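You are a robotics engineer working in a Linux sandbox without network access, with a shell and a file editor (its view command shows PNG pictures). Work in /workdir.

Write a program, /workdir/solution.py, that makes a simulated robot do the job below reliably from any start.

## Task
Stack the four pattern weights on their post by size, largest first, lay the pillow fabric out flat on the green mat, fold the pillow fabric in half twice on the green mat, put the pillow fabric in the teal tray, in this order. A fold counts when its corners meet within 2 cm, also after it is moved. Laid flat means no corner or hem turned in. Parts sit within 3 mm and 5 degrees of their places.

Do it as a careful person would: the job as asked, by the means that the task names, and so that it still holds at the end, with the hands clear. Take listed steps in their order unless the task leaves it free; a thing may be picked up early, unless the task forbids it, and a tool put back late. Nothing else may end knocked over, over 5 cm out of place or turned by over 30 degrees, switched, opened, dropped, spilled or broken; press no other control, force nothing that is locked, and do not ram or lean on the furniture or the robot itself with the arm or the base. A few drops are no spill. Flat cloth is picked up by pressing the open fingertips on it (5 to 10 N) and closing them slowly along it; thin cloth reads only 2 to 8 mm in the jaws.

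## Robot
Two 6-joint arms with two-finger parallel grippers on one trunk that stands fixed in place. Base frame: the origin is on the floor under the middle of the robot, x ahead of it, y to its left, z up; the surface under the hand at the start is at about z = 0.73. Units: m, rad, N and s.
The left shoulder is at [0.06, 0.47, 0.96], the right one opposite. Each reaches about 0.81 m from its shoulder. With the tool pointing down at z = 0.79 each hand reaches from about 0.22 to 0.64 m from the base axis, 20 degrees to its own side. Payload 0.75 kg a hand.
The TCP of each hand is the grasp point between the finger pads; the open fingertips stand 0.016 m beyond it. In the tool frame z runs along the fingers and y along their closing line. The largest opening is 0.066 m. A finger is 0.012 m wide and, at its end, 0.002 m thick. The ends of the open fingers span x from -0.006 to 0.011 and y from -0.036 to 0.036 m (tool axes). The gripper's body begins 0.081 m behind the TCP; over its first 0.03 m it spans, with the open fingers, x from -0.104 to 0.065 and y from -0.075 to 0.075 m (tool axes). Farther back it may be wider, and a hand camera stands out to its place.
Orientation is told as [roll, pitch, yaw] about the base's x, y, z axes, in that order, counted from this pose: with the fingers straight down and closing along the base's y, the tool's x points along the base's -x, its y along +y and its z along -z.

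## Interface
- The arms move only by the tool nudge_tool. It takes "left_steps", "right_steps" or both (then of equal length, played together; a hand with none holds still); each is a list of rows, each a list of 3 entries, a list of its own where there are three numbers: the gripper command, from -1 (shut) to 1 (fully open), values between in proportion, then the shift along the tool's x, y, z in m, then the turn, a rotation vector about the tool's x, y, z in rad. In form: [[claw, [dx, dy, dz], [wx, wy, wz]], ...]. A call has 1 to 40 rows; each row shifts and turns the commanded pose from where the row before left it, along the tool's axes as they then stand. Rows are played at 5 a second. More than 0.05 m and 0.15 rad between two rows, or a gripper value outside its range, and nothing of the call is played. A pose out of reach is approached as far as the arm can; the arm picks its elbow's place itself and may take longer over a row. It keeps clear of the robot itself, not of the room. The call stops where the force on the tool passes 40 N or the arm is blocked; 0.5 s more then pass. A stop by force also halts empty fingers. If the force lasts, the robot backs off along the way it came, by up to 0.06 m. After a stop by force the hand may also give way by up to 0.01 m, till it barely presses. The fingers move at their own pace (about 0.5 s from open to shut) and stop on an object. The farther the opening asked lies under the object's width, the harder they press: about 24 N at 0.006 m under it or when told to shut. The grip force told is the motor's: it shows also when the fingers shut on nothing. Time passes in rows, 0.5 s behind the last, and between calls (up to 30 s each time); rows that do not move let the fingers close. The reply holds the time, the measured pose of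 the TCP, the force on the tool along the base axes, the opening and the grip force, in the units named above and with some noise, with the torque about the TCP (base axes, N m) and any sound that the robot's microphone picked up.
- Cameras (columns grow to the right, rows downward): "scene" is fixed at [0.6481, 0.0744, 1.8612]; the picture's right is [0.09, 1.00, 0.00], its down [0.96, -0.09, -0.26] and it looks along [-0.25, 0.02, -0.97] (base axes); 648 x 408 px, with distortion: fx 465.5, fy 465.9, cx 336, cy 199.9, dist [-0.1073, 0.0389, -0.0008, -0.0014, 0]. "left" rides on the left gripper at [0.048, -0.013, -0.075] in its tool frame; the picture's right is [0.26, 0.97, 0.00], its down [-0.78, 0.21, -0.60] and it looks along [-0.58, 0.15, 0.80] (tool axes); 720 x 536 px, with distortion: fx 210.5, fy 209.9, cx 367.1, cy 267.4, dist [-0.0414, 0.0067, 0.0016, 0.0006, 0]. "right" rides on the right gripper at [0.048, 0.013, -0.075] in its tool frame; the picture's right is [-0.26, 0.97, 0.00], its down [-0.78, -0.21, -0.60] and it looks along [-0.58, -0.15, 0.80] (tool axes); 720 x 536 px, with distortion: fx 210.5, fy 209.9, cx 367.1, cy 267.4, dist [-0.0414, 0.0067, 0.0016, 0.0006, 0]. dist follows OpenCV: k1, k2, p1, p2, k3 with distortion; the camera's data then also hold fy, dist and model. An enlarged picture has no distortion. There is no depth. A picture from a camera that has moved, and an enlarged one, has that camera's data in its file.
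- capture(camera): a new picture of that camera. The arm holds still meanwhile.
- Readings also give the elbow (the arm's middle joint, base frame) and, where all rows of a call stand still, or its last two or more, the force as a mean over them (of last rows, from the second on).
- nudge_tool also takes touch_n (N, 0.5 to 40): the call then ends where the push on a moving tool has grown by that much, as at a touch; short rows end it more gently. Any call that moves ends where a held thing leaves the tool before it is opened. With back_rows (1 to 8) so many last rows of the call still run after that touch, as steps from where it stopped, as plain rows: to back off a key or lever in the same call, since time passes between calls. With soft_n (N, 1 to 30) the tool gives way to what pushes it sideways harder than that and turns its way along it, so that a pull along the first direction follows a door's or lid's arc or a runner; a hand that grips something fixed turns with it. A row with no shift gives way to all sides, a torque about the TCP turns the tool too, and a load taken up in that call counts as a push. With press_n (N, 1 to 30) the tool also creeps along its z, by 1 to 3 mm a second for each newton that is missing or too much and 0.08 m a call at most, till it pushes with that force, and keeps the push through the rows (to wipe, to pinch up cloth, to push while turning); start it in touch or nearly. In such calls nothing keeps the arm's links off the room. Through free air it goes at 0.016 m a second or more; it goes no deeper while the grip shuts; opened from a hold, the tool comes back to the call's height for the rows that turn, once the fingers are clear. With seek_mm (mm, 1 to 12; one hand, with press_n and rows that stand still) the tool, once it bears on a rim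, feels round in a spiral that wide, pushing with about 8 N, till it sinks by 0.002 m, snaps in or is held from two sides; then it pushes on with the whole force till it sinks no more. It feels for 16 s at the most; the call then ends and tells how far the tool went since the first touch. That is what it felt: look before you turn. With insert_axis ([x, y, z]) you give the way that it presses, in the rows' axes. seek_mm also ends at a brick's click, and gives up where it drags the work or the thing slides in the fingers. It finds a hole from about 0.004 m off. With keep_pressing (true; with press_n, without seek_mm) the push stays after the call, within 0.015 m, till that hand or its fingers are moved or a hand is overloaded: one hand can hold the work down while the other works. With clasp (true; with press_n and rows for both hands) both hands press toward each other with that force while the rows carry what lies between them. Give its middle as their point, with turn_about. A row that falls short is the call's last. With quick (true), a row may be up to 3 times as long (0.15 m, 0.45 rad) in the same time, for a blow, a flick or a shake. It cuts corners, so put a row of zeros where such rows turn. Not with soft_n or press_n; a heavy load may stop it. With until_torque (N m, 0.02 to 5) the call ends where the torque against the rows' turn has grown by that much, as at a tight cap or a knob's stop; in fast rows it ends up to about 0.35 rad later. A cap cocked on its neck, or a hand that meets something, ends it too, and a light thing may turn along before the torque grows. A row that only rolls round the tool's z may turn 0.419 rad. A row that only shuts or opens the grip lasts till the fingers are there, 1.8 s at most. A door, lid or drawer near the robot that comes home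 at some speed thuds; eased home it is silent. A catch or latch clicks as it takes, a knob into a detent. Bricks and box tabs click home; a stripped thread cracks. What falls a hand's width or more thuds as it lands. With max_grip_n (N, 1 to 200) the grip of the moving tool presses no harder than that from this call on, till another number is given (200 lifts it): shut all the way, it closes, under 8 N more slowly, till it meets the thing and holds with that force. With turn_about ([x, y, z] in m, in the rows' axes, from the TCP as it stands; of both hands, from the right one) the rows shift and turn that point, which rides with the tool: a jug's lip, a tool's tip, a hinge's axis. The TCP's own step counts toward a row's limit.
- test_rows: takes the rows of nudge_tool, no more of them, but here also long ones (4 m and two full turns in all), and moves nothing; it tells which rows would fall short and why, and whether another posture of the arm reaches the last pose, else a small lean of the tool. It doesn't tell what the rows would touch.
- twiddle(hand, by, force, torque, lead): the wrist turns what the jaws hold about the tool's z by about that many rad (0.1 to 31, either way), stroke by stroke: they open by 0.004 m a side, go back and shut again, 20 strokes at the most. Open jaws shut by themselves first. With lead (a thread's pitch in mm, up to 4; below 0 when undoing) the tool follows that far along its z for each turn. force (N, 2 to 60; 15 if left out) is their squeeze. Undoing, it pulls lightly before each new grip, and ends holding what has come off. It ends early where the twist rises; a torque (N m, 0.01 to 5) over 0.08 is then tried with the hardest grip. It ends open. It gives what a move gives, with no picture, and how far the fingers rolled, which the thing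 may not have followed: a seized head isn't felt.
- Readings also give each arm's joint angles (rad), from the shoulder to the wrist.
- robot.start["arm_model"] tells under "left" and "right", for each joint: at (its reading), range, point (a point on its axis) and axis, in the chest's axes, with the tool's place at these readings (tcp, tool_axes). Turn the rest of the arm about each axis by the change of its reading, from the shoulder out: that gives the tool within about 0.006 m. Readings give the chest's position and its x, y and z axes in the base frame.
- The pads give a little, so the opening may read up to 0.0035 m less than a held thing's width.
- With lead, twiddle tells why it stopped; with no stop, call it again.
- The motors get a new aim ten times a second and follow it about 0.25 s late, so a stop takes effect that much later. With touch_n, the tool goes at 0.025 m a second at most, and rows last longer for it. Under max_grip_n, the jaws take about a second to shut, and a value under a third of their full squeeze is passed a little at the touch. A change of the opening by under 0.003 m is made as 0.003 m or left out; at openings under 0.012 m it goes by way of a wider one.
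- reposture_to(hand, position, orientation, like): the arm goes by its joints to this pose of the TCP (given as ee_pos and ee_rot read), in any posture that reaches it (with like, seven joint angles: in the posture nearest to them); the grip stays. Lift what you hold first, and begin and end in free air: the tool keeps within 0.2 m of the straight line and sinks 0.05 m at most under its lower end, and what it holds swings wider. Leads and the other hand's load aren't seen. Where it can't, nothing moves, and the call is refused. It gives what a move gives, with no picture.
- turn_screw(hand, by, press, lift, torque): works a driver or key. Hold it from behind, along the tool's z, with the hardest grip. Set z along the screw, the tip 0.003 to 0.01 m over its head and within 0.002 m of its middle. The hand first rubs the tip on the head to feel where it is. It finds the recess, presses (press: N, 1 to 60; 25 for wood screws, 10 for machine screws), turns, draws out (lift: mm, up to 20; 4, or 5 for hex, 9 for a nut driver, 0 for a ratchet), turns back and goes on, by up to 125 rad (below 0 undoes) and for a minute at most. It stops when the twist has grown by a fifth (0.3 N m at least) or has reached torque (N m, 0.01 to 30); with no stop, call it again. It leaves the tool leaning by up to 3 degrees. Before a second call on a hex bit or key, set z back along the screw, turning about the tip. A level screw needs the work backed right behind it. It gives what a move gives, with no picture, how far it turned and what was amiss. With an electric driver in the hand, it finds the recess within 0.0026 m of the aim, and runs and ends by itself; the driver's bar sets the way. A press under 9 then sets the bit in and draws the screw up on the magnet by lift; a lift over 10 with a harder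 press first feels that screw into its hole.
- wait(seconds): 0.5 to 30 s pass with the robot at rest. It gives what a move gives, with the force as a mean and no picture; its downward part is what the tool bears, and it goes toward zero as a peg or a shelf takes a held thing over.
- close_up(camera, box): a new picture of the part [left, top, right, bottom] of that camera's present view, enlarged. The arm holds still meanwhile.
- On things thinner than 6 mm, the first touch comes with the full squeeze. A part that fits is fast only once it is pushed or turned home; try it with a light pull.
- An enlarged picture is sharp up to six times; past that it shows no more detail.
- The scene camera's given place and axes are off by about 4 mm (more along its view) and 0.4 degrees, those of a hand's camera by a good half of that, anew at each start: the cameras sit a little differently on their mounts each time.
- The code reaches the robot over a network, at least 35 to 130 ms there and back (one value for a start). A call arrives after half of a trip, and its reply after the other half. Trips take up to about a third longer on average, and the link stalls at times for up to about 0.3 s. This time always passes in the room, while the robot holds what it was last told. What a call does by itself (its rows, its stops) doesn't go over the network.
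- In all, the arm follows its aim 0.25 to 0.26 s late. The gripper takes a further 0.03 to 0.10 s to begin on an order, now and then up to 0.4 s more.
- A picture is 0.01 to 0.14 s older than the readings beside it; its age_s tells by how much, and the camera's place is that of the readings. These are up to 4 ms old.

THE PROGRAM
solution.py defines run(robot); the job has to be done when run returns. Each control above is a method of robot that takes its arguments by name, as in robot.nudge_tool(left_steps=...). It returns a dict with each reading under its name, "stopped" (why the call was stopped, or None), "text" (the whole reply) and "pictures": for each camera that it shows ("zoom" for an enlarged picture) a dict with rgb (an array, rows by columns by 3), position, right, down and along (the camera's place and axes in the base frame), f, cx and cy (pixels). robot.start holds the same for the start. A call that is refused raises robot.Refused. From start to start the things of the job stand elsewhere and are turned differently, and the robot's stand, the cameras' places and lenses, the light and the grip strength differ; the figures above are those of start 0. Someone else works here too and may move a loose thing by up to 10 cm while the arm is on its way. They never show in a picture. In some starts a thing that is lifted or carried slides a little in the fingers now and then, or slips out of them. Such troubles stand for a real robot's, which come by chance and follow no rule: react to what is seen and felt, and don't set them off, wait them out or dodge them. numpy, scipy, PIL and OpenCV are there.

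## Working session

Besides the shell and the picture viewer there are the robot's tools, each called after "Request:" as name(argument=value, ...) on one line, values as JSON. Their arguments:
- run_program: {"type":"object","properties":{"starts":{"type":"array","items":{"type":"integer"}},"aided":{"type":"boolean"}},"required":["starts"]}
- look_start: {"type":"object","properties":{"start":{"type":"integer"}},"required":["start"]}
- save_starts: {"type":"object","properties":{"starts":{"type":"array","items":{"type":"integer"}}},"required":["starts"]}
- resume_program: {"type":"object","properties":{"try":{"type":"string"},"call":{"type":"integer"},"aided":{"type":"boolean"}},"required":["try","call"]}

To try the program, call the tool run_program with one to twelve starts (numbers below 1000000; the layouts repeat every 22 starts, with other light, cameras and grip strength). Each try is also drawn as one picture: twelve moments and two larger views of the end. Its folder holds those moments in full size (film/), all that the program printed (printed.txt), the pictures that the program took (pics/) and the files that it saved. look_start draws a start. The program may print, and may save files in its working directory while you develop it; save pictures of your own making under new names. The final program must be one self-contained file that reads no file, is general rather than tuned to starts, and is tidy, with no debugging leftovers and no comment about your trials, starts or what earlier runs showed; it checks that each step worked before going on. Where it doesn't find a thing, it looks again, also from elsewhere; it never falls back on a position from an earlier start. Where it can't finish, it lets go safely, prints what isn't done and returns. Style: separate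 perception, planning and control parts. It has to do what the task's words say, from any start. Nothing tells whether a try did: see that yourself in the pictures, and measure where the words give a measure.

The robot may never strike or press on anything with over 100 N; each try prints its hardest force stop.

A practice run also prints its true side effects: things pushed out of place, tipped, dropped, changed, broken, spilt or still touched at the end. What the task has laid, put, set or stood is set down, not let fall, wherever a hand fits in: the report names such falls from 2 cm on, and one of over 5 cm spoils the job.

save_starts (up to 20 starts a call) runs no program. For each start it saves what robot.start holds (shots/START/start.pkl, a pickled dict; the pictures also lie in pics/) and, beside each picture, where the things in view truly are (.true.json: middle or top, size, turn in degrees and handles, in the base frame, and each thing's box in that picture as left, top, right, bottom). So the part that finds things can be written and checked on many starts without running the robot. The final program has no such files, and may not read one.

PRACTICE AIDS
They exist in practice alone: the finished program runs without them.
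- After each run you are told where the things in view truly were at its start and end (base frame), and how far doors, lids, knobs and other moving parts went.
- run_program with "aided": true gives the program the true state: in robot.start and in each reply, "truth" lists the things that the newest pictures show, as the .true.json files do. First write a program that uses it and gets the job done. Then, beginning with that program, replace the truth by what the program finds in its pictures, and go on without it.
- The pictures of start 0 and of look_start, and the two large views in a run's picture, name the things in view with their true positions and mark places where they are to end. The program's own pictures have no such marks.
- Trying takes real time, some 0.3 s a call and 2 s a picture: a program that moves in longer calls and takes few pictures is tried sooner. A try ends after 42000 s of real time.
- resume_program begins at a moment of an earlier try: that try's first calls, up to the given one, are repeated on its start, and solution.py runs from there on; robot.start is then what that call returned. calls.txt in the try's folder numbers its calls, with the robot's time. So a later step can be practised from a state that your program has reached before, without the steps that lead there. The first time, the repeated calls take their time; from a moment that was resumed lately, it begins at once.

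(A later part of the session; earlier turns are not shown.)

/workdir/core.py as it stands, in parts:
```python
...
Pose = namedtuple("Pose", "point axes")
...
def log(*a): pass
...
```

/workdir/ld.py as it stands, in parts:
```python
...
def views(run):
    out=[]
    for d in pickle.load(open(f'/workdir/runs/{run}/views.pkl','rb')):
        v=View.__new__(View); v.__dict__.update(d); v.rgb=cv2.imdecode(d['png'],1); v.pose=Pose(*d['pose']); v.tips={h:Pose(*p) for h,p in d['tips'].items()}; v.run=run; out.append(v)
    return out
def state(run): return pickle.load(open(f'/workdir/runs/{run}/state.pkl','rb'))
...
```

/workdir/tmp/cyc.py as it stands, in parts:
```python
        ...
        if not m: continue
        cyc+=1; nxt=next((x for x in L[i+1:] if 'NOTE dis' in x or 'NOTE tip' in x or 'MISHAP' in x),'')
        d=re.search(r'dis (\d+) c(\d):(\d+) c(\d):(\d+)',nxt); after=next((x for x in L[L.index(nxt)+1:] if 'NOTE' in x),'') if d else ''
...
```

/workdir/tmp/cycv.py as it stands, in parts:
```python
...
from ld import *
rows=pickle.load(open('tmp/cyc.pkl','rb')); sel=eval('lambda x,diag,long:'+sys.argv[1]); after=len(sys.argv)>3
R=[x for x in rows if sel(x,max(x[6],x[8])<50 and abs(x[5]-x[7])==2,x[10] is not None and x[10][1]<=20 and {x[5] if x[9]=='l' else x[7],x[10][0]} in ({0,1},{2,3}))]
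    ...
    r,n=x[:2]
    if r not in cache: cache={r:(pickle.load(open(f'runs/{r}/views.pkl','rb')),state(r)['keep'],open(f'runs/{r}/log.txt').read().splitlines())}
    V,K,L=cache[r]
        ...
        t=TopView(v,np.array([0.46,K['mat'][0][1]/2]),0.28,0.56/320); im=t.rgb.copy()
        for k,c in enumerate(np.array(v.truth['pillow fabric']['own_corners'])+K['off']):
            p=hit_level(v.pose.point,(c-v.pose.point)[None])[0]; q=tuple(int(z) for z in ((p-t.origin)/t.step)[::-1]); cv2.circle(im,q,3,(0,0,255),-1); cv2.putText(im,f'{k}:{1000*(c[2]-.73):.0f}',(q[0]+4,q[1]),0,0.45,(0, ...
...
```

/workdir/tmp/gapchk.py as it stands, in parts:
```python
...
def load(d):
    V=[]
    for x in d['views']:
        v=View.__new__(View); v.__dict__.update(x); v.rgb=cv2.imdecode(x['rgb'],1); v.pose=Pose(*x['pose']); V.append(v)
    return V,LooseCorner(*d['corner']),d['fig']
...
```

View /workdir/tmp/a.png

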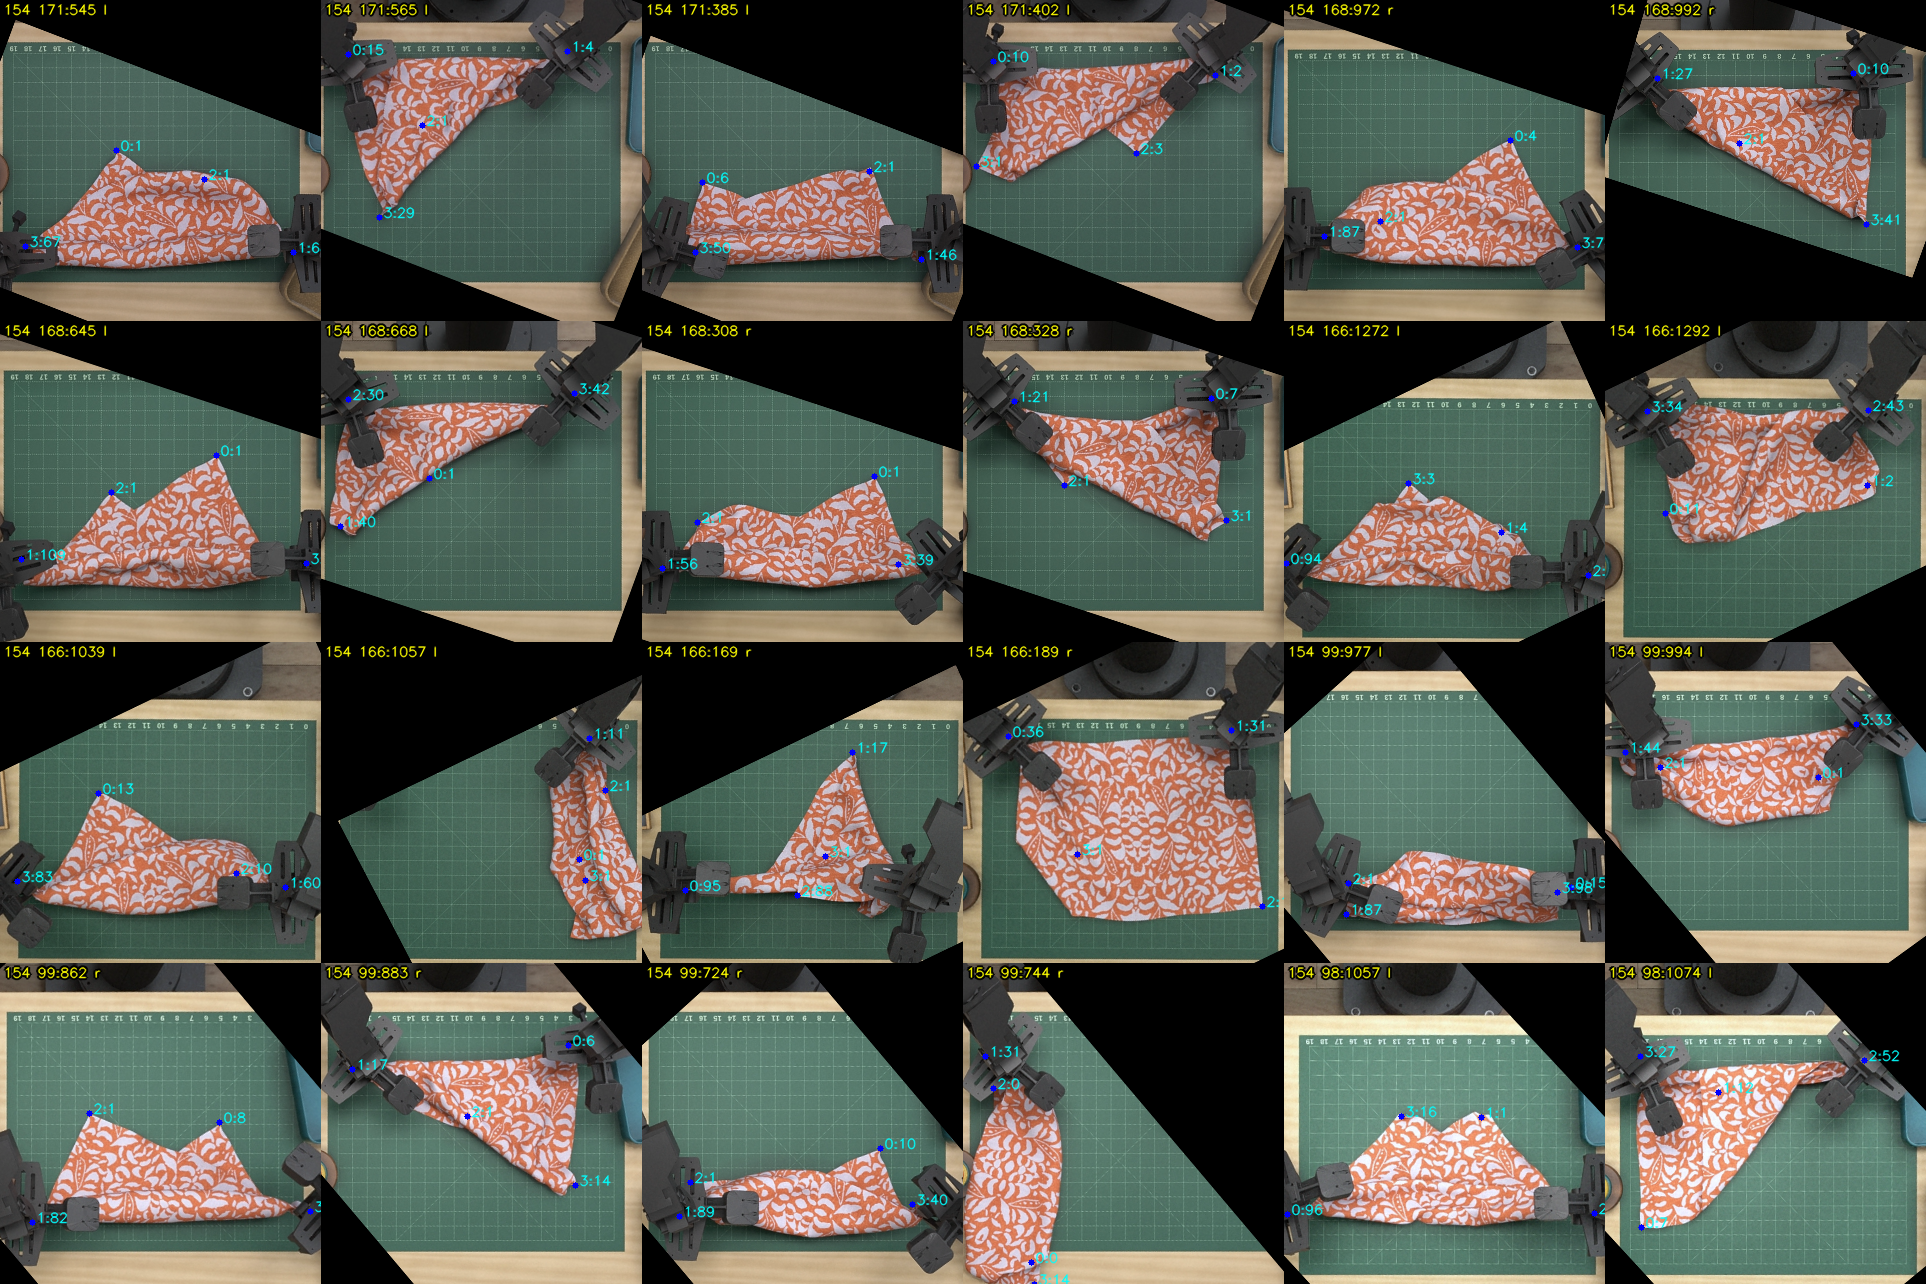

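```bash
cd /workdir && cat > tmp/cyc2.py <<'EOF'
import sys,re; sys.path.insert(0,'/workdir')
from ld import *
rows=pickle.load(open('tmp/cyc.pkl','rb')); cache={}; out=[]
for x in rows:
    r,n=x[:2]; kc,kd=(x[5],x[6]) if x[9]=='l' else (x[7],x[8])
    if x[10] is None or x[10][1]>20 or {kc,x[10][0]} not in ({0,1},{2,3}) or kd>50: continue
    if r not in cache: cache={r:(pickle.load(open(f'runs/{r}/views.pkl','rb')),open(f'runs/{r}/log.txt').read().splitlines(),state(r)['keep'])}
    V,L,K=cache[r]; num=lambda l:int(l[1:].split()[0])
    P=[l for l in L if 'PINCHED' in l and num(l)<n and l.split()[-2][0]==x[9]][-1]; i=L.index(P)
    flat=any('NOTE tip' in l for l in L[max(i-6,0):i]); d=[v for v in V if v['n']<=num(P) and v['hand']][-1]
    C=np.array(d['truth']['pillow fabric']['own_corners'])+K['off']; t=Pose(*d['tips'][d['hand']]); lo=kc^1; sh=3-kc
    s=1000*(C[[lo,sh]]-C[kc])@t.axes
    out.append((x[3]==1,flat,x[11],f"{r[:3]} {r.split('start')[1]:>3} {n:4d} {x[9]} c{kc} o{P.split()[-1]} dis {x[12]} long z{s[0,2]:5.0f} y{s[0,1]:5.0f} short z{s[1,2]:5.0f} y{s[1,1]:5.0f}"))
for o in sorted(out): print('first' if o[0] else 'later','flat' if o[1] else 'pinch','SPREAD' if o[2] else '-     ',o[3] if o[1] else o[3][:38])
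EOF
python3 tmp/cyc2.py
```

```text
later pinch SPREAD 151  62  434 l c3 o0.0019 dis 0 long z
later pinch SPREAD 152  73  388 l c2 o0.0022 dis 30 long 
later pinch SPREAD 154  93  318 r c3 o0.0019 dis 0 long z
later pinch SPREAD 154  96  814 l c0 o0.0026 dis 0 long z
later pinch SPREAD 154 166  213 l c1 o0.0022 dis 0 long z
later pinch SPREAD 154 168  352 l c0 o0.0025 dis 30 long 
later flat -      151  59  374 l c0 o0.0014 dis 240 long z   44 y  -50 short z  -17 y -115
later flat -      151  60  840 r c3 o0.0019 dis 135 long z -103 y  -61 short z   37 y   22
later flat -      151  61  828 r c0 o0.0019 dis 60 long z   11 y  -24 short z   69 y -118
later flat -      151  62  254 r c2 o0.0019 dis 60 long z  -19 y   10 short z  -71 y   66
later flat -      151  62  348 r c2 o0.0015 dis 30 long z  -49 y  116 short z   56 y   24
later flat -      151  62 1009 r c1 o0.0027 dis 123 long z  -52 y -189 short z  -95 y -214
later flat -      151  65  146 r c0 o0.0018 dis 290 long z -104 y  -35 short z  -85 y  -46
later flat -      151  65  205 l c2 o0.0016 dis 344 long z  -57 y  -72 short z  -46 y  -40
later flat -      151  65  545 r c3 o0.0014 dis 60 long z  -31 y   97 short z   17 y   36
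later flat -      151  65  668 l c2 o0.0018 dis 243 long z   68 y  -60 short z   79 y    6
later flat -      151  66  237 r c3 o0.0017 dis 89 long z  -42 y  -63 short z   69 y  -20
later flat -      151  67  397 r c3 o0.0015 dis 60 long z  -16 y  -63 short z -127 y  -37
later flat -      151  67  537 r c3 o0.0015 dis 60 long z  -57 y  148 short z   -3 y   58
later flat -      151  68  380 l c2 o0.0017 dis 30 long z -136 y   20 short z   -4 y   62
later flat -      152  73  338 r c3 o0.0017 dis 213 long z  -89 y  123 short z   45 y   84
later flat -      152  80  240 r c0 o0.0016 dis 60 long z   74 y  -33 short z   -4 y   42
later flat -      154  93  247 l c2 o0.0019 dis 60 long z   -6 y  -89 short z   46 y  -57
later flat -      154  93  893 r c3 o0.0017 dis 61 long z  -52 y   48 short z   48 y   95
later flat -      154  98 1057 l c2 o0.0019 dis 60 long z    5 y -152 short z  -50 y  -62
later flat -      154  99  724 r c1 o0.0019 dis 350 long z  -36 y   87 short z   21 y   54
later flat -      154  99  862 r c1 o0.0021 dis 49 long z   52 y   14 short z   43 y  -59
later flat -      154  99  977 l c3 o0.0023 dis 185 long z  -71 y   32 short z  -40 y   -9
later flat -      154 166 1039 l c1 o0.0032 dis 340 long z  -64 y  -65 short z   16 y  -82
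later flat -      154 166 1272 l c2 o0.0018 dis 129 long z   36 y  -88 short z   17 y   48
later flat -      154 168  308 r c1 o0.0016 dis 184 long z -117 y  104 short z  -54 y   96
later flat -      154 168  645 l c3 o0.0016 dis 71 long z   12 y   98 short z  -72 y  141
later flat -      154 168  972 r c1 o0.0015 dis 119 long z -123 y   74 short z    8 y   35
later flat -      154 171  385 l c1 o0.002 dis 120 long z   32 y  -32 short z  105 y  -28
later flat -      154 171  545 l c1 o0.0014 dis 82 long z  -50 y  110 short z  -78 y   26
later flat SPREAD 151  57  310 l c3 o0.0019 dis 60 long z   -4 y   99 short z   19 y   27
later flat SPREAD 151  58  101 r c0 o0.0014 dis 0 long z  -30 y   36 short z  -74 y -127
later flat SPREAD 151  58  417 l c0 o0.0017 dis 0 long z    9 y -119 short z   67 y -121
later flat SPREAD 151  58  664 l c0 o0.0017 dis 60 long z  123 y    3 short z  131 y   14
later flat SPREAD 151  59  427 l c0 o0.0014 dis 82 long z   44 y  -50 short z  -17 y -115
later flat SPREAD 151  60  497 l c3 o0.0013 dis 0 long z  -86 y    6 short z  -40 y  -43
later flat SPREAD 151  61   92 l c2 o0.0019 dis 0 long z   92 y  -57 short z   91 y  -24
later flat SPREAD 151  61  282 l c0 o0.0017 dis 67 long z  -13 y   98 short z  -45 y   22
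later flat SPREAD 151  61  928 l c2 o0.0019 dis 30 long z  -39 y -111 short z   83 y  -75
later flat SPREAD 151  63  362 r c2 o0.0018 dis 0 long z   19 y   63 short z   41 y   30
later flat SPREAD 151  64  463 l c0 o0.0017 dis 30 long z   41 y   29 short z   72 y  116
later flat SPREAD 151  65  719 l c2 o0.0013 dis 0 long z -175 y   74 short z  -81 y   -9
later flat SPREAD 151  65  978 l c2 o0.0016 dis 30 long z  -42 y -122 short z  -85 y  -91
later flat SPREAD 151  67  603 l c1 o0.0015 dis 67 long z  -61 y -113 short z   64 y -128
later flat SPREAD 151  67  990 l c2 o0.0018 dis 60 long z -107 y -101 short z  -71 y  -60
later flat SPREAD 151  68  481 l c1 o0.0017 dis 87 long z  -72 y  -19 short z   53 y   29
later flat SPREAD 151  68  718 l c2 o0.0017 dis 60 long z    3 y  -31 short z  -86 y  -24
later flat SPREAD 152  70  271 l c2 o0.0016 dis 0 long z   34 y   53 short z  -85 y   10
later flat SPREAD 152  80  311 r c3 o0.0016 dis 129 long z -125 y  119 short z  -58 y   57
later flat SPREAD 154  92  438 r c2 o0.0014 dis 0 long z   -7 y  -47 short z  -18 y   10
later flat SPREAD 154  92  799 r c3 o0.0017 dis 0 long z  -57 y  -62 short z  -29 y -115
later flat SPREAD 154  96 1324 l c2 o0.0019 dis 30 long z -112 y  107 short z  -31 y  127
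later flat SPREAD 154  98  737 l c2 o0.0019 dis 60 long z   16 y  -61 short z   47 y -104
later flat SPREAD 154  98 1239 l c2 o0.0017 dis 0 long z  -88 y    7 short z -106 y  -46
later flat SPREAD 154  99 1045 l c3 o0.0063 dis 0 long z   41 y  -75 short z   48 y   27
later flat SPREAD 154  99 1277 l c0 o0.0015 dis 60 long z -103 y   62 short z -112 y   50
later flat SPREAD 154 166  626 l c2 o0.0017 dis 0 long z  -83 y  -69 short z    0 y  -85
later flat SPREAD 154 171  874 r c2 o0.0017 dis 69 long z  -96 y -137 short z -121 y  -67
later flat SPREAD 154 174  443 r c2 o0.0016 dis 0 long z    4 y   56 short z  -76 y   15
later flat SPREAD 154 174  740 l c2 o0.0014 dis 0 long z  -18 y   -3 short z   79 y  -10
later flat SPREAD 154 174 1199 r c0 o0.0016 dis 30 long z -133 y  -62 short z  -77 y  -85
first flat -      154 166  169 r c0 o0.0017 dis 143 long z   18 y   97 short z  -30 y  -31
first flat SPREAD 150  45   67 r c0 o0.0019 dis 0 long z   60 y   69 short z  -73 y   96
first flat SPREAD 150  46   67 r c0 o0.002 dis 0 long z  -10 y  110 short z  -21 y   -0
first flat SPREAD 150  48   82 r c0 o0.0018 dis 0 long z  -25 y  132 short z  -37 y    3
first flat SPREAD 150  49   67 r c0 o0.0017 dis 30 long z   63 y  133 short z   33 y  -13
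first flat SPREAD 150  50   67 r c0 o0.0017 dis 0 long z   76 y   74 short z   24 y   21
first flat SPREAD 150  51   67 r c0 o0.0016 dis 0 long z   -6 y   85 short z  -77 y   -3
first flat SPREAD 150  52   76 r c0 o0.0014 dis 30 long z   82 y   91 short z  -31 y   -9
first flat SPREAD 150  54   67 r c0 o0.0018 dis 0 long z   52 y   88 short z  -43 y   21
first flat SPREAD 150  55   67 r c0 o0.0015 dis 0 long z   28 y  124 short z   16 y   -5
first flat SPREAD 150  56   85 r c0 o0.0022 dis 0 long z  -56 y   92 short z   53 y   13
first flat SPREAD 151  57   67 r c0 o0.0018 dis 30 long z   -9 y  109 short z  -22 y   -5
first flat SPREAD 151  60   67 r c0 o0.0013 dis 0 long z   66 y   19 short z  -26 y  -61
first flat SPREAD 151  62   76 r c0 o0.0019 dis 0 long z  -93 y   84 short z  -28 y    5
first flat SPREAD 151  63   76 r c0 o0.0014 dis 0 long z  -79 y  117 short z    5 y   48
first flat SPREAD 151  64   82 r c0 o0.0017 dis 30 long z  -39 y  104 short z -100 y    6
first flat SPREAD 151  66   67 r c0 o0.0017 dis 60 long z  -28 y  116 short z -140 y   17
first flat SPREAD 151  67   91 r c0 o0.0018 dis 0 long z  -84 y   78 short z  -26 y  -15
first flat SPREAD 151  68   67 r c0 o0.0017 dis 0 long z   46 y  114 short z  -14 y    1
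first flat SPREAD 152  72  183 r c0 o0.0018 dis 0 long z   -7 y  -70 short z  -47 y    7
first flat SPREAD 152  75  160 r c0 o0.0017 dis 0 long z   27 y  124 short z  -17 y    4
first flat SPREAD 152  77  183 r c0 o0.0013 dis 0 long z    3 y  130 short z  -13 y    3
first flat SPREAD 152  78  160 r c0 o0.0014 dis 30 long z   13 y  115 short z  -39 y    8
first flat SPREAD 152  79  160 r c0 o0.0019 dis 0 long z    0 y  139 short z   -7 y   13
first flat SPREAD 154  91  169 r c0 o0.0017 dis 0 long z  -62 y  115 short z    5 y   22
first flat SPREAD 154  92  169 r c0 o0.0014 dis 0 long z  -56 y  123 short z  -22 y    4
first flat SPREAD 154  94  179 r c0 o0.0015 dis 0 long z   35 y  -49 short z  -55 y    4
first flat SPREAD 154  95  160 r c0 o0.002 dis 0 long z    0 y  126 short z  -39 y    9
first flat SPREAD 154  98  184 r c0 o0.0017 dis 0 long z  -40 y   97 short z   60 y   21
first flat SPREAD 154  99  187 r c0 o0.0019 dis 0 long z  -72 y  126 short z    5 y   50
first flat SPREAD 154 168  160 r c0 o0.0016 dis 0 long z   -7 y  138 short z  -17 y    9
first flat SPREAD 154 174  160 r c0 o0.0016 dis 0 long z   17 y  127 short z  -18 y    5
```

```bash
cd /workdir; cat tmp/L; wc -l src/*; cat src/75_fabric*
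```

```text
#!/bin/bash
ls /workdir/runs | sort | tail -1 | cut -c1-3
   152 src/00_head.py
   211 src/10_view.py
   133 src/15_things.py
   299 src/20_fabric_view.py
   137 src/30_arm.py
    70 src/35_reach.py
    26 src/38_weight_plan.py
   311 src/40_fabric_plan.py
   178 src/50_rig.py
   146 src/55_hands.py
    67 src/60_calib.py
   157 src/65_weights.py
   264 src/75_fabric.py
   238 src/80_fold.py
  2389 total
def look_at_fabric(rig, table):
    """The fabric's silhouette, from an enlarged picture of wherever it lies."""
    for _ in range(3):
        extent = fabric_extent(rig.scene_view())
        if extent is not None:
            top = TopView(rig.scene_view(above(extent.grown(0.05).corners)), extent.middle,
                          length(extent.size) / 2 + 0.05, 0.001, table.floor_at(extent.middle) + 0.003)
            for patch in fabric_patches(top):
                fab(); log('   seen', round(top.area(patch), 4), Silhouette(top, patch).box)  #dev
                return Silhouette(top, patch)
    raise Mishap("the fabric is not to be seen")


def look_afresh(rig, table):
    """Take the hands out of the way and see how everything stands; tells the fabric's silhouette."""
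    park(rig)
    survey(rig, table)
    return look_at_fabric(rig, table)


def take_tip(rig, table, hand, tip, bite, later):
    """Pinch a tip of the fabric after a close look at it; its middle line is to run in another direction later.

    Tells the grip."""
    arm, swing = rig.arms[hand], wrapped(bearing(later) - bearing(tip.inward))
    pose, cost = plan_bite(arm, table, tip, bite, swing)
    if cost > 10:
        raise Mishap("a tip of the fabric is out of reach")
    if not travel(rig, {hand: pose}, bite.opening):
        raise Mishap("a hand was stopped on its way")
    if table.vessel_at(tip.place) == "basket":
        return gather(rig, hand, pose)
    tip = tip_near(rig.hand_view(hand), tip)
    closer, cost = plan_bite(arm, table, tip, bite, swing)
    log('closer', (1000 * (closer.point - pose.point)).round(), round(cost, 2))  #dev
    return grip_on(tip, pinch(rig, hand, closer if cost < 10 else pose))


def span_of(rig):
    return float(length(rig.goal("left").point - rig.goal("right").point))


def hang_from(rig, hand, place):
    """Lift the fabric clear of everything by one hand, and bring it over a place."""
    arm, start = rig.arms[hand], rig.goal(hand)
    rig.move({hand: [reaching(arm, np.maximum(start.point, above(start.point, 0.15)), facing_of(start)),
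                     reaching(arm, above(arm.within(start.point, 0.58), 0.56)),
                     reaching(arm, above(arm.within(place, 0.7), 0.55))]}, speed=0.24, rest=2)


def set_down(rig, table):
    """Lay whatever fabric the hands hold on the mat, and let go of it."""
    hands = [hand for hand in HANDS if rig.jaws[hand] <= FABRIC_GRIP]
    if len(hands) == 2:
        stations = [held_across(table.mat, -0.05, np.clip(span_of(rig), 0.22, 0.34), height) for height in (0.2, 0.02)]
        rig.move(plan_carry(rig.arms, table, {hand: facing_of(rig.goal(hand)) for hand in HANDS}, stations))
    elif hands:
        hand, = hands
        park(rig, [OTHER[hand]])
        hang_from(rig, hand, np.array([0.42, -0.15 * SIDE[hand]]))
        stations = [above(rig.goal(hand).point, 0.42)]
        stations += [above(table.mat.place((-0.05, SIDE[hand] * way)), height) for way, height in ((0.1, 0.1), (0.12, 0.02))]
        rig.move({hand: [reaching(rig.arms[hand], point) for point in stations]})
    if hands:
        let_go(rig, hands, 0.05)


def hold_out(rig, table, spot, grips, way, stations):
    """Carry the held edge of the fabric through stations, as it is to be laid down going ahead (1) or back (-1)."""
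    ahead, across = spot.axes.T
    facings = {hand: heading(bearing(-way * ahead - SIDE[hand] * across) + grips[hand].skew) for hand in HANDS}
    carry(rig, table, facings, [held_across(spot, *station) for station in stations], 0.15, rest=2)
    fab()  #dev


def sight_hanging_tip(rig, hand, twist):
    """Turn the hanging fabric, bring its lowest tip to the height of a level hand, and find it; None if it is gone."""
    arm, holder = rig.arms[hand], rig.arms[OTHER[hand]]
    top = rig.goal(OTHER[hand]).point
    region = Rectangle(top[:2], np.full(2, 0.22), bearing(arm.outward(top)))
    rig.move({hand: side_pose(arm, above(top, 0.28), 0.2)}, jaws={hand: FULL_OPENING})
    tip = hanging_tip([rig.hand_view(hand)], region._replace(size=region.size * [0, 1]), (0.01, 0.42))
    if tip is None:
        return None
    rise = min(TABLE_Z + 0.15 - tip.point[2], TABLE_Z + 0.63 - top[2])
    height = tip.point[2] + rise - TABLE_Z
    facing = heading(bearing(holder.outward(top)) + twist)
    rig.move({OTHER[hand]: reaching(holder, top + rise * UP, facing)}, rest=2)
    views = []
    for aside in (-0.13, 0.22, 0.03):
        rig.move({hand: side_pose(arm, above(top, height + 0.05), 0.15, SIDE[hand] * aside)}, rest=1)
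        views.append(rig.hand_view(hand, np.concatenate([above(region.grown(-0.03).corners, height + way)
                                                         for way in (-0.05, 0.04)])))
    return hanging_tip(views, region, (max(height - 0.06, 0.08), height + 0.05))


def take_hanging_corner(rig, hand):
    """Take the lowest corner of the fabric that hangs from the other hand, once it is turned edgeways
    to the jaws. Tells the way from grip to grip."""
    arm, holder, twist = rig.arms[hand], OTHER[hand], 0.0
    clear = side_pose(arm, above(rig.goal(holder).point, 0.28), 0.2)
    rig.swing(hand, clear)
    for tolerance in (0.55, 0.65, 0.9, 1.6, 1.6, 1.6):
        tip = sight_hanging_tip(rig, hand, twist)
        log('NOTE tip', tip_error(rig, hand, tip and tip.point))  #dev
        if tip is None:
            twist = wrapped(2 * (twist + 0.7)) / 2
            continue
        askew = wrapped(2 * (tip.plane - bearing(arm.outward(tip.point)))) / 2
        log('NOTE', round(np.degrees(askew)))  #dev
        twist = wrapped(2 * (twist - askew)) / 2 if abs(twist - askew) > 2.2 else twist - askew
        if abs(askew) > tolerance:
            continue
        grip = tip.point + HANGING_GRIP.offset[0] * UP
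        rig.move({hand: [side_pose(arm, grip, back) for back in (0.09, 0.03)]})
        rig.hand_view(hand)  #dev
        rig.steer(hand, side_pose(arm, grip, -0.016))
        rig.set_jaws({hand: AIR_GRIP}, rows=3)
        log('PINCHED', hand, rig.opening(hand))  #dev
        if rig.opening(hand) > AIR_GRIP + 0.0003:
            chord, grip = span_of(rig), grip + 0.05 * UP
            aslant = grip + (chord - 0.04) * unit([0, SIDE[holder], 1])
            rig.move({hand: side_pose(arm, grip), holder: reaching(rig.arms[holder], aslant, facing_of(rig.goal(holder)))})
            rig.swing(hand, side_pose(arm, grip + 0.02 * UP, lean=0.4))
            return chord
        rig.set_jaws({hand: FULL_OPENING})
        rig.move({hand: side_pose(arm, grip, 0.12)})
    rig.swing(hand, side_pose(arm, clear.point, lean=0.3))
    raise Mishap("no corner of the fabric hangs free")


def trail_next_corner(rig, table, spot, keepers, chord):
    """Trail the fabric away from the robot, and let go with a hand that can then take a better corner.

    Tells that hand and the corner, or None for a hidden one."""
    hand, span = OTHER[keepers[0]], np.clip(chord - 0.012, 0.24, 0.44)
    grips = {keepers[0]: HANGING_GRIP, hand: Grip(None, bearing(facing_of(rig.goal(hand))) + SIDE[hand] * np.pi / 2)}
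    lane = Rectangle(np.array([0.3, spot.middle[1] / 2]), None, 0.0)
    hold_out(rig, table, lane, grips, 0, [(0.12, span - 0.01, 0.4), (0.0, span, 0.4)])
    hold_out(rig, table, lane, grips, 0, [(0.0, span, 0.37), (0.31, span, 0.09)])
    keeper, corner = next_corner(rig.arms, table, look_at_fabric(rig, table), {hand: rig.goal(hand).point for hand in HANDS}, keepers)
    log('NOTE', round(1000 * chord), held_corners(rig), keeper[0], corner and which_corner(corner))  #dev
    hand = OTHER[keeper]
    carry(rig, table, {hand: facing_of(rig.goal(hand))}, [{hand: above(rig.goal(hand).point, 0.04)}])
    let_go(rig, [hand], 0.04)
    park(rig, [hand])
    return hand, corner


def shed(rig, table, spot, hand):
    """Stand the held hem on end under the hand that has just taken it, so that a flap that lay over it slides off."""
    carry(rig, table, {side: facing_of(rig.goal(side)) for side in HANDS},
          [{side: above(rig.goal(side).point, 0.14) for side in HANDS},
           {side: above(spot.place((-0.02, SIDE[side] * 0.06)), 0.55 if side == hand else 0.23) for side in HANDS}], rest=3)
    fab()  #dev


def unfurl(rig, table, spot, hand):
    """Open out the fabric that a hand holds by any point. The other hand takes the corner that hangs lowest,
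    and one of them then takes the next corner. Till that gives them a long hem, they go on by turns."""
    grips = {}
    for _ in range(4):
        if Spy.t > KEEP.get('limit', 1e9): raise StepFailed('time')  #dev
        hang_from(rig, hand, np.array([0.44, 0.03 * SIDE[hand]]))
        chord, grips[OTHER[hand]] = take_hanging_corner(rig, OTHER[hand]), HANGING_GRIP
        on_diagonal = hand in grips and chord > FABRIC_SIZE[1]
        keepers = [OTHER[hand], hand] if on_diagonal else [OTHER[hand]]
        hand, corner = trail_next_corner(rig, table, spot, keepers, chord)
        if corner is None:
            hand = OTHER[hand]
            continue
        grips[hand] = take_tip(rig, table, hand, corner, hem_bite(hand, -1), np.array([1.0, -SIDE[hand]]))
        shed(rig, table, spot, hand)
        seen = lay_out(rig, table, spot, grips, -1, HEM_SPAN + 0.015)
        if seen.is_spread():
            return
        if seen.depth(rig.goal(hand).point) < -0.09:
            hand = OTHER[hand]
        let_go(rig, [OTHER[hand]], 0.04)
        park(rig, [OTHER[hand]])
    raise Mishap("the fabric shows no long hem")


def trail_out(rig, table, spot, grips, way, stations):
    """Hang the fabric up by the long hem in the hands and lower it through stations."""
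    carry(rig, table, {hand: facing_of(rig.goal(hand)) for hand in HANDS},
          [{hand: np.maximum(rig.goal(hand).point, above(rig.goal(hand).point, 0.14)) for hand in HANDS}])
    hold_out(rig, table, spot, grips, way, [(0.0, stations[0][1] - 0.005, 0.38), stations[0]])
    hold_out(rig, table, spot, grips, way, stations[1:])


def lay_out(rig, table, spot, grips, way, span=HEM_SPAN):
    """Lay the fabric on its spot by the long hem in the hands, going ahead (1) or back (-1), and let go
    if it has spread. Tells its silhouette before that."""
    trail_out(rig, table, spot, grips, way, [(way * (0.14 - short), span, height) for short, height in landing(0.3, 0.024)])
    seen = look_at_fabric(rig, table)
    log('NOTE dis', round(1000 * seen.disorder(-way)), *map(which_corner, seen.hem(-way).values()))  #dev
    if seen.is_spread():
        unpinch(rig, table, grips, hem_corners(*spot.corners[list(Silhouette.HEMS[way])], way))
    return seen


def take_hem(rig, table, spot, seen, way):
    """Take the far (1) or the near (-1) hem by both its ends; tells the grips."""
    ahead, across = spot.axes.T
    grips = {}
    for hand, corner in seen.hem(way).items():
        grips[hand] = take_tip(rig, table, hand, corner, hem_bite(hand, way), -way * ahead - SIDE[hand] * across)
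        if len(grips) == 1:
            rig.move({hand: shifted(rig.goal(hand), -0.03 * SIDE[hand] * across)})
    log('grips', grips)  #dev
    return grips


def smooth(rig, table, seen):
    """Stretch slack lines and rub turned-in corners open, each once at most; tells the fabric's silhouette."""
    done = []
    while seen.is_spread():
        gaps(); log('NOTE', ''.join('xo'[int(o)] for o in seen.open_corners()), round(1000 * seen.deepest_dent()), round(1000 * table.mat.depth(seen.rim).min()))  #dev
        opened = seen.open_corners()
        slack = [line for line in (*seen.HEMS.values(), *seen.DIAGONALS)
                 if line not in done and seen.shortfall(line) > 0.012 and opened[list(line)].all()]
        tucked = [index for index in range(4) if index not in done and not opened[index]]
        if seen.worst_shortfall() > 0.04 or opened.sum() < 2:
            break
        if tucked:
            done.append(tucked[0])
            plan = plan_rub(rig.arms, table, seen, tucked[0])
            log('NOTE rub', tucked[0], plan is not None)  #dev
            if plan:
                rub(rig, *plan)
        elif slack and opened.all():
            done.append(max(slack, key=seen.shortfall))
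            log('NOTE stretch', *done[-1])  #dev
            stroke(rig, table, plan_stretch(seen, done[-1]))
        else:
            break
        seen = look_afresh(rig, table)
    return seen


def spread_out(rig, table, tried):
    """Get the fabric to lie flat on the mat, from whatever state it is in; tells its silhouette."""
    ways = []
    for _ in range(8):
        seen, spot = smooth(rig, table, look_afresh(rig, table)), plan_spot(table)
        if table.mat.depth(seen.rim).min() > -0.003 and seen.is_flat() and plan_crease_grips(rig.arms, table, seen):
            return seen
        if Spy.t > KEEP.get('limit', 1e9): raise StepFailed('time')  #dev
        way = plan_relay(rig.arms, table, seen, ways)
        if way:
            log('NOTE relay', way)  #dev
            ways.append(way)
            if not lay_out(rig, table, spot, take_hem(rig, table, spot, seen, way), way).is_spread():
                raise Mishap("a corner has slipped out")
        else:
            hand, tip = plan_heap_grip(rig.arms, table, seen, tried)
            ways.clear()
            tried.append(tip.place)
            take_tip(rig, table, hand, tip, HEAP_BITE, tip.inward)
            unfurl(rig, table, spot, hand)
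    raise Mishap("the fabric does not lie flat")
```

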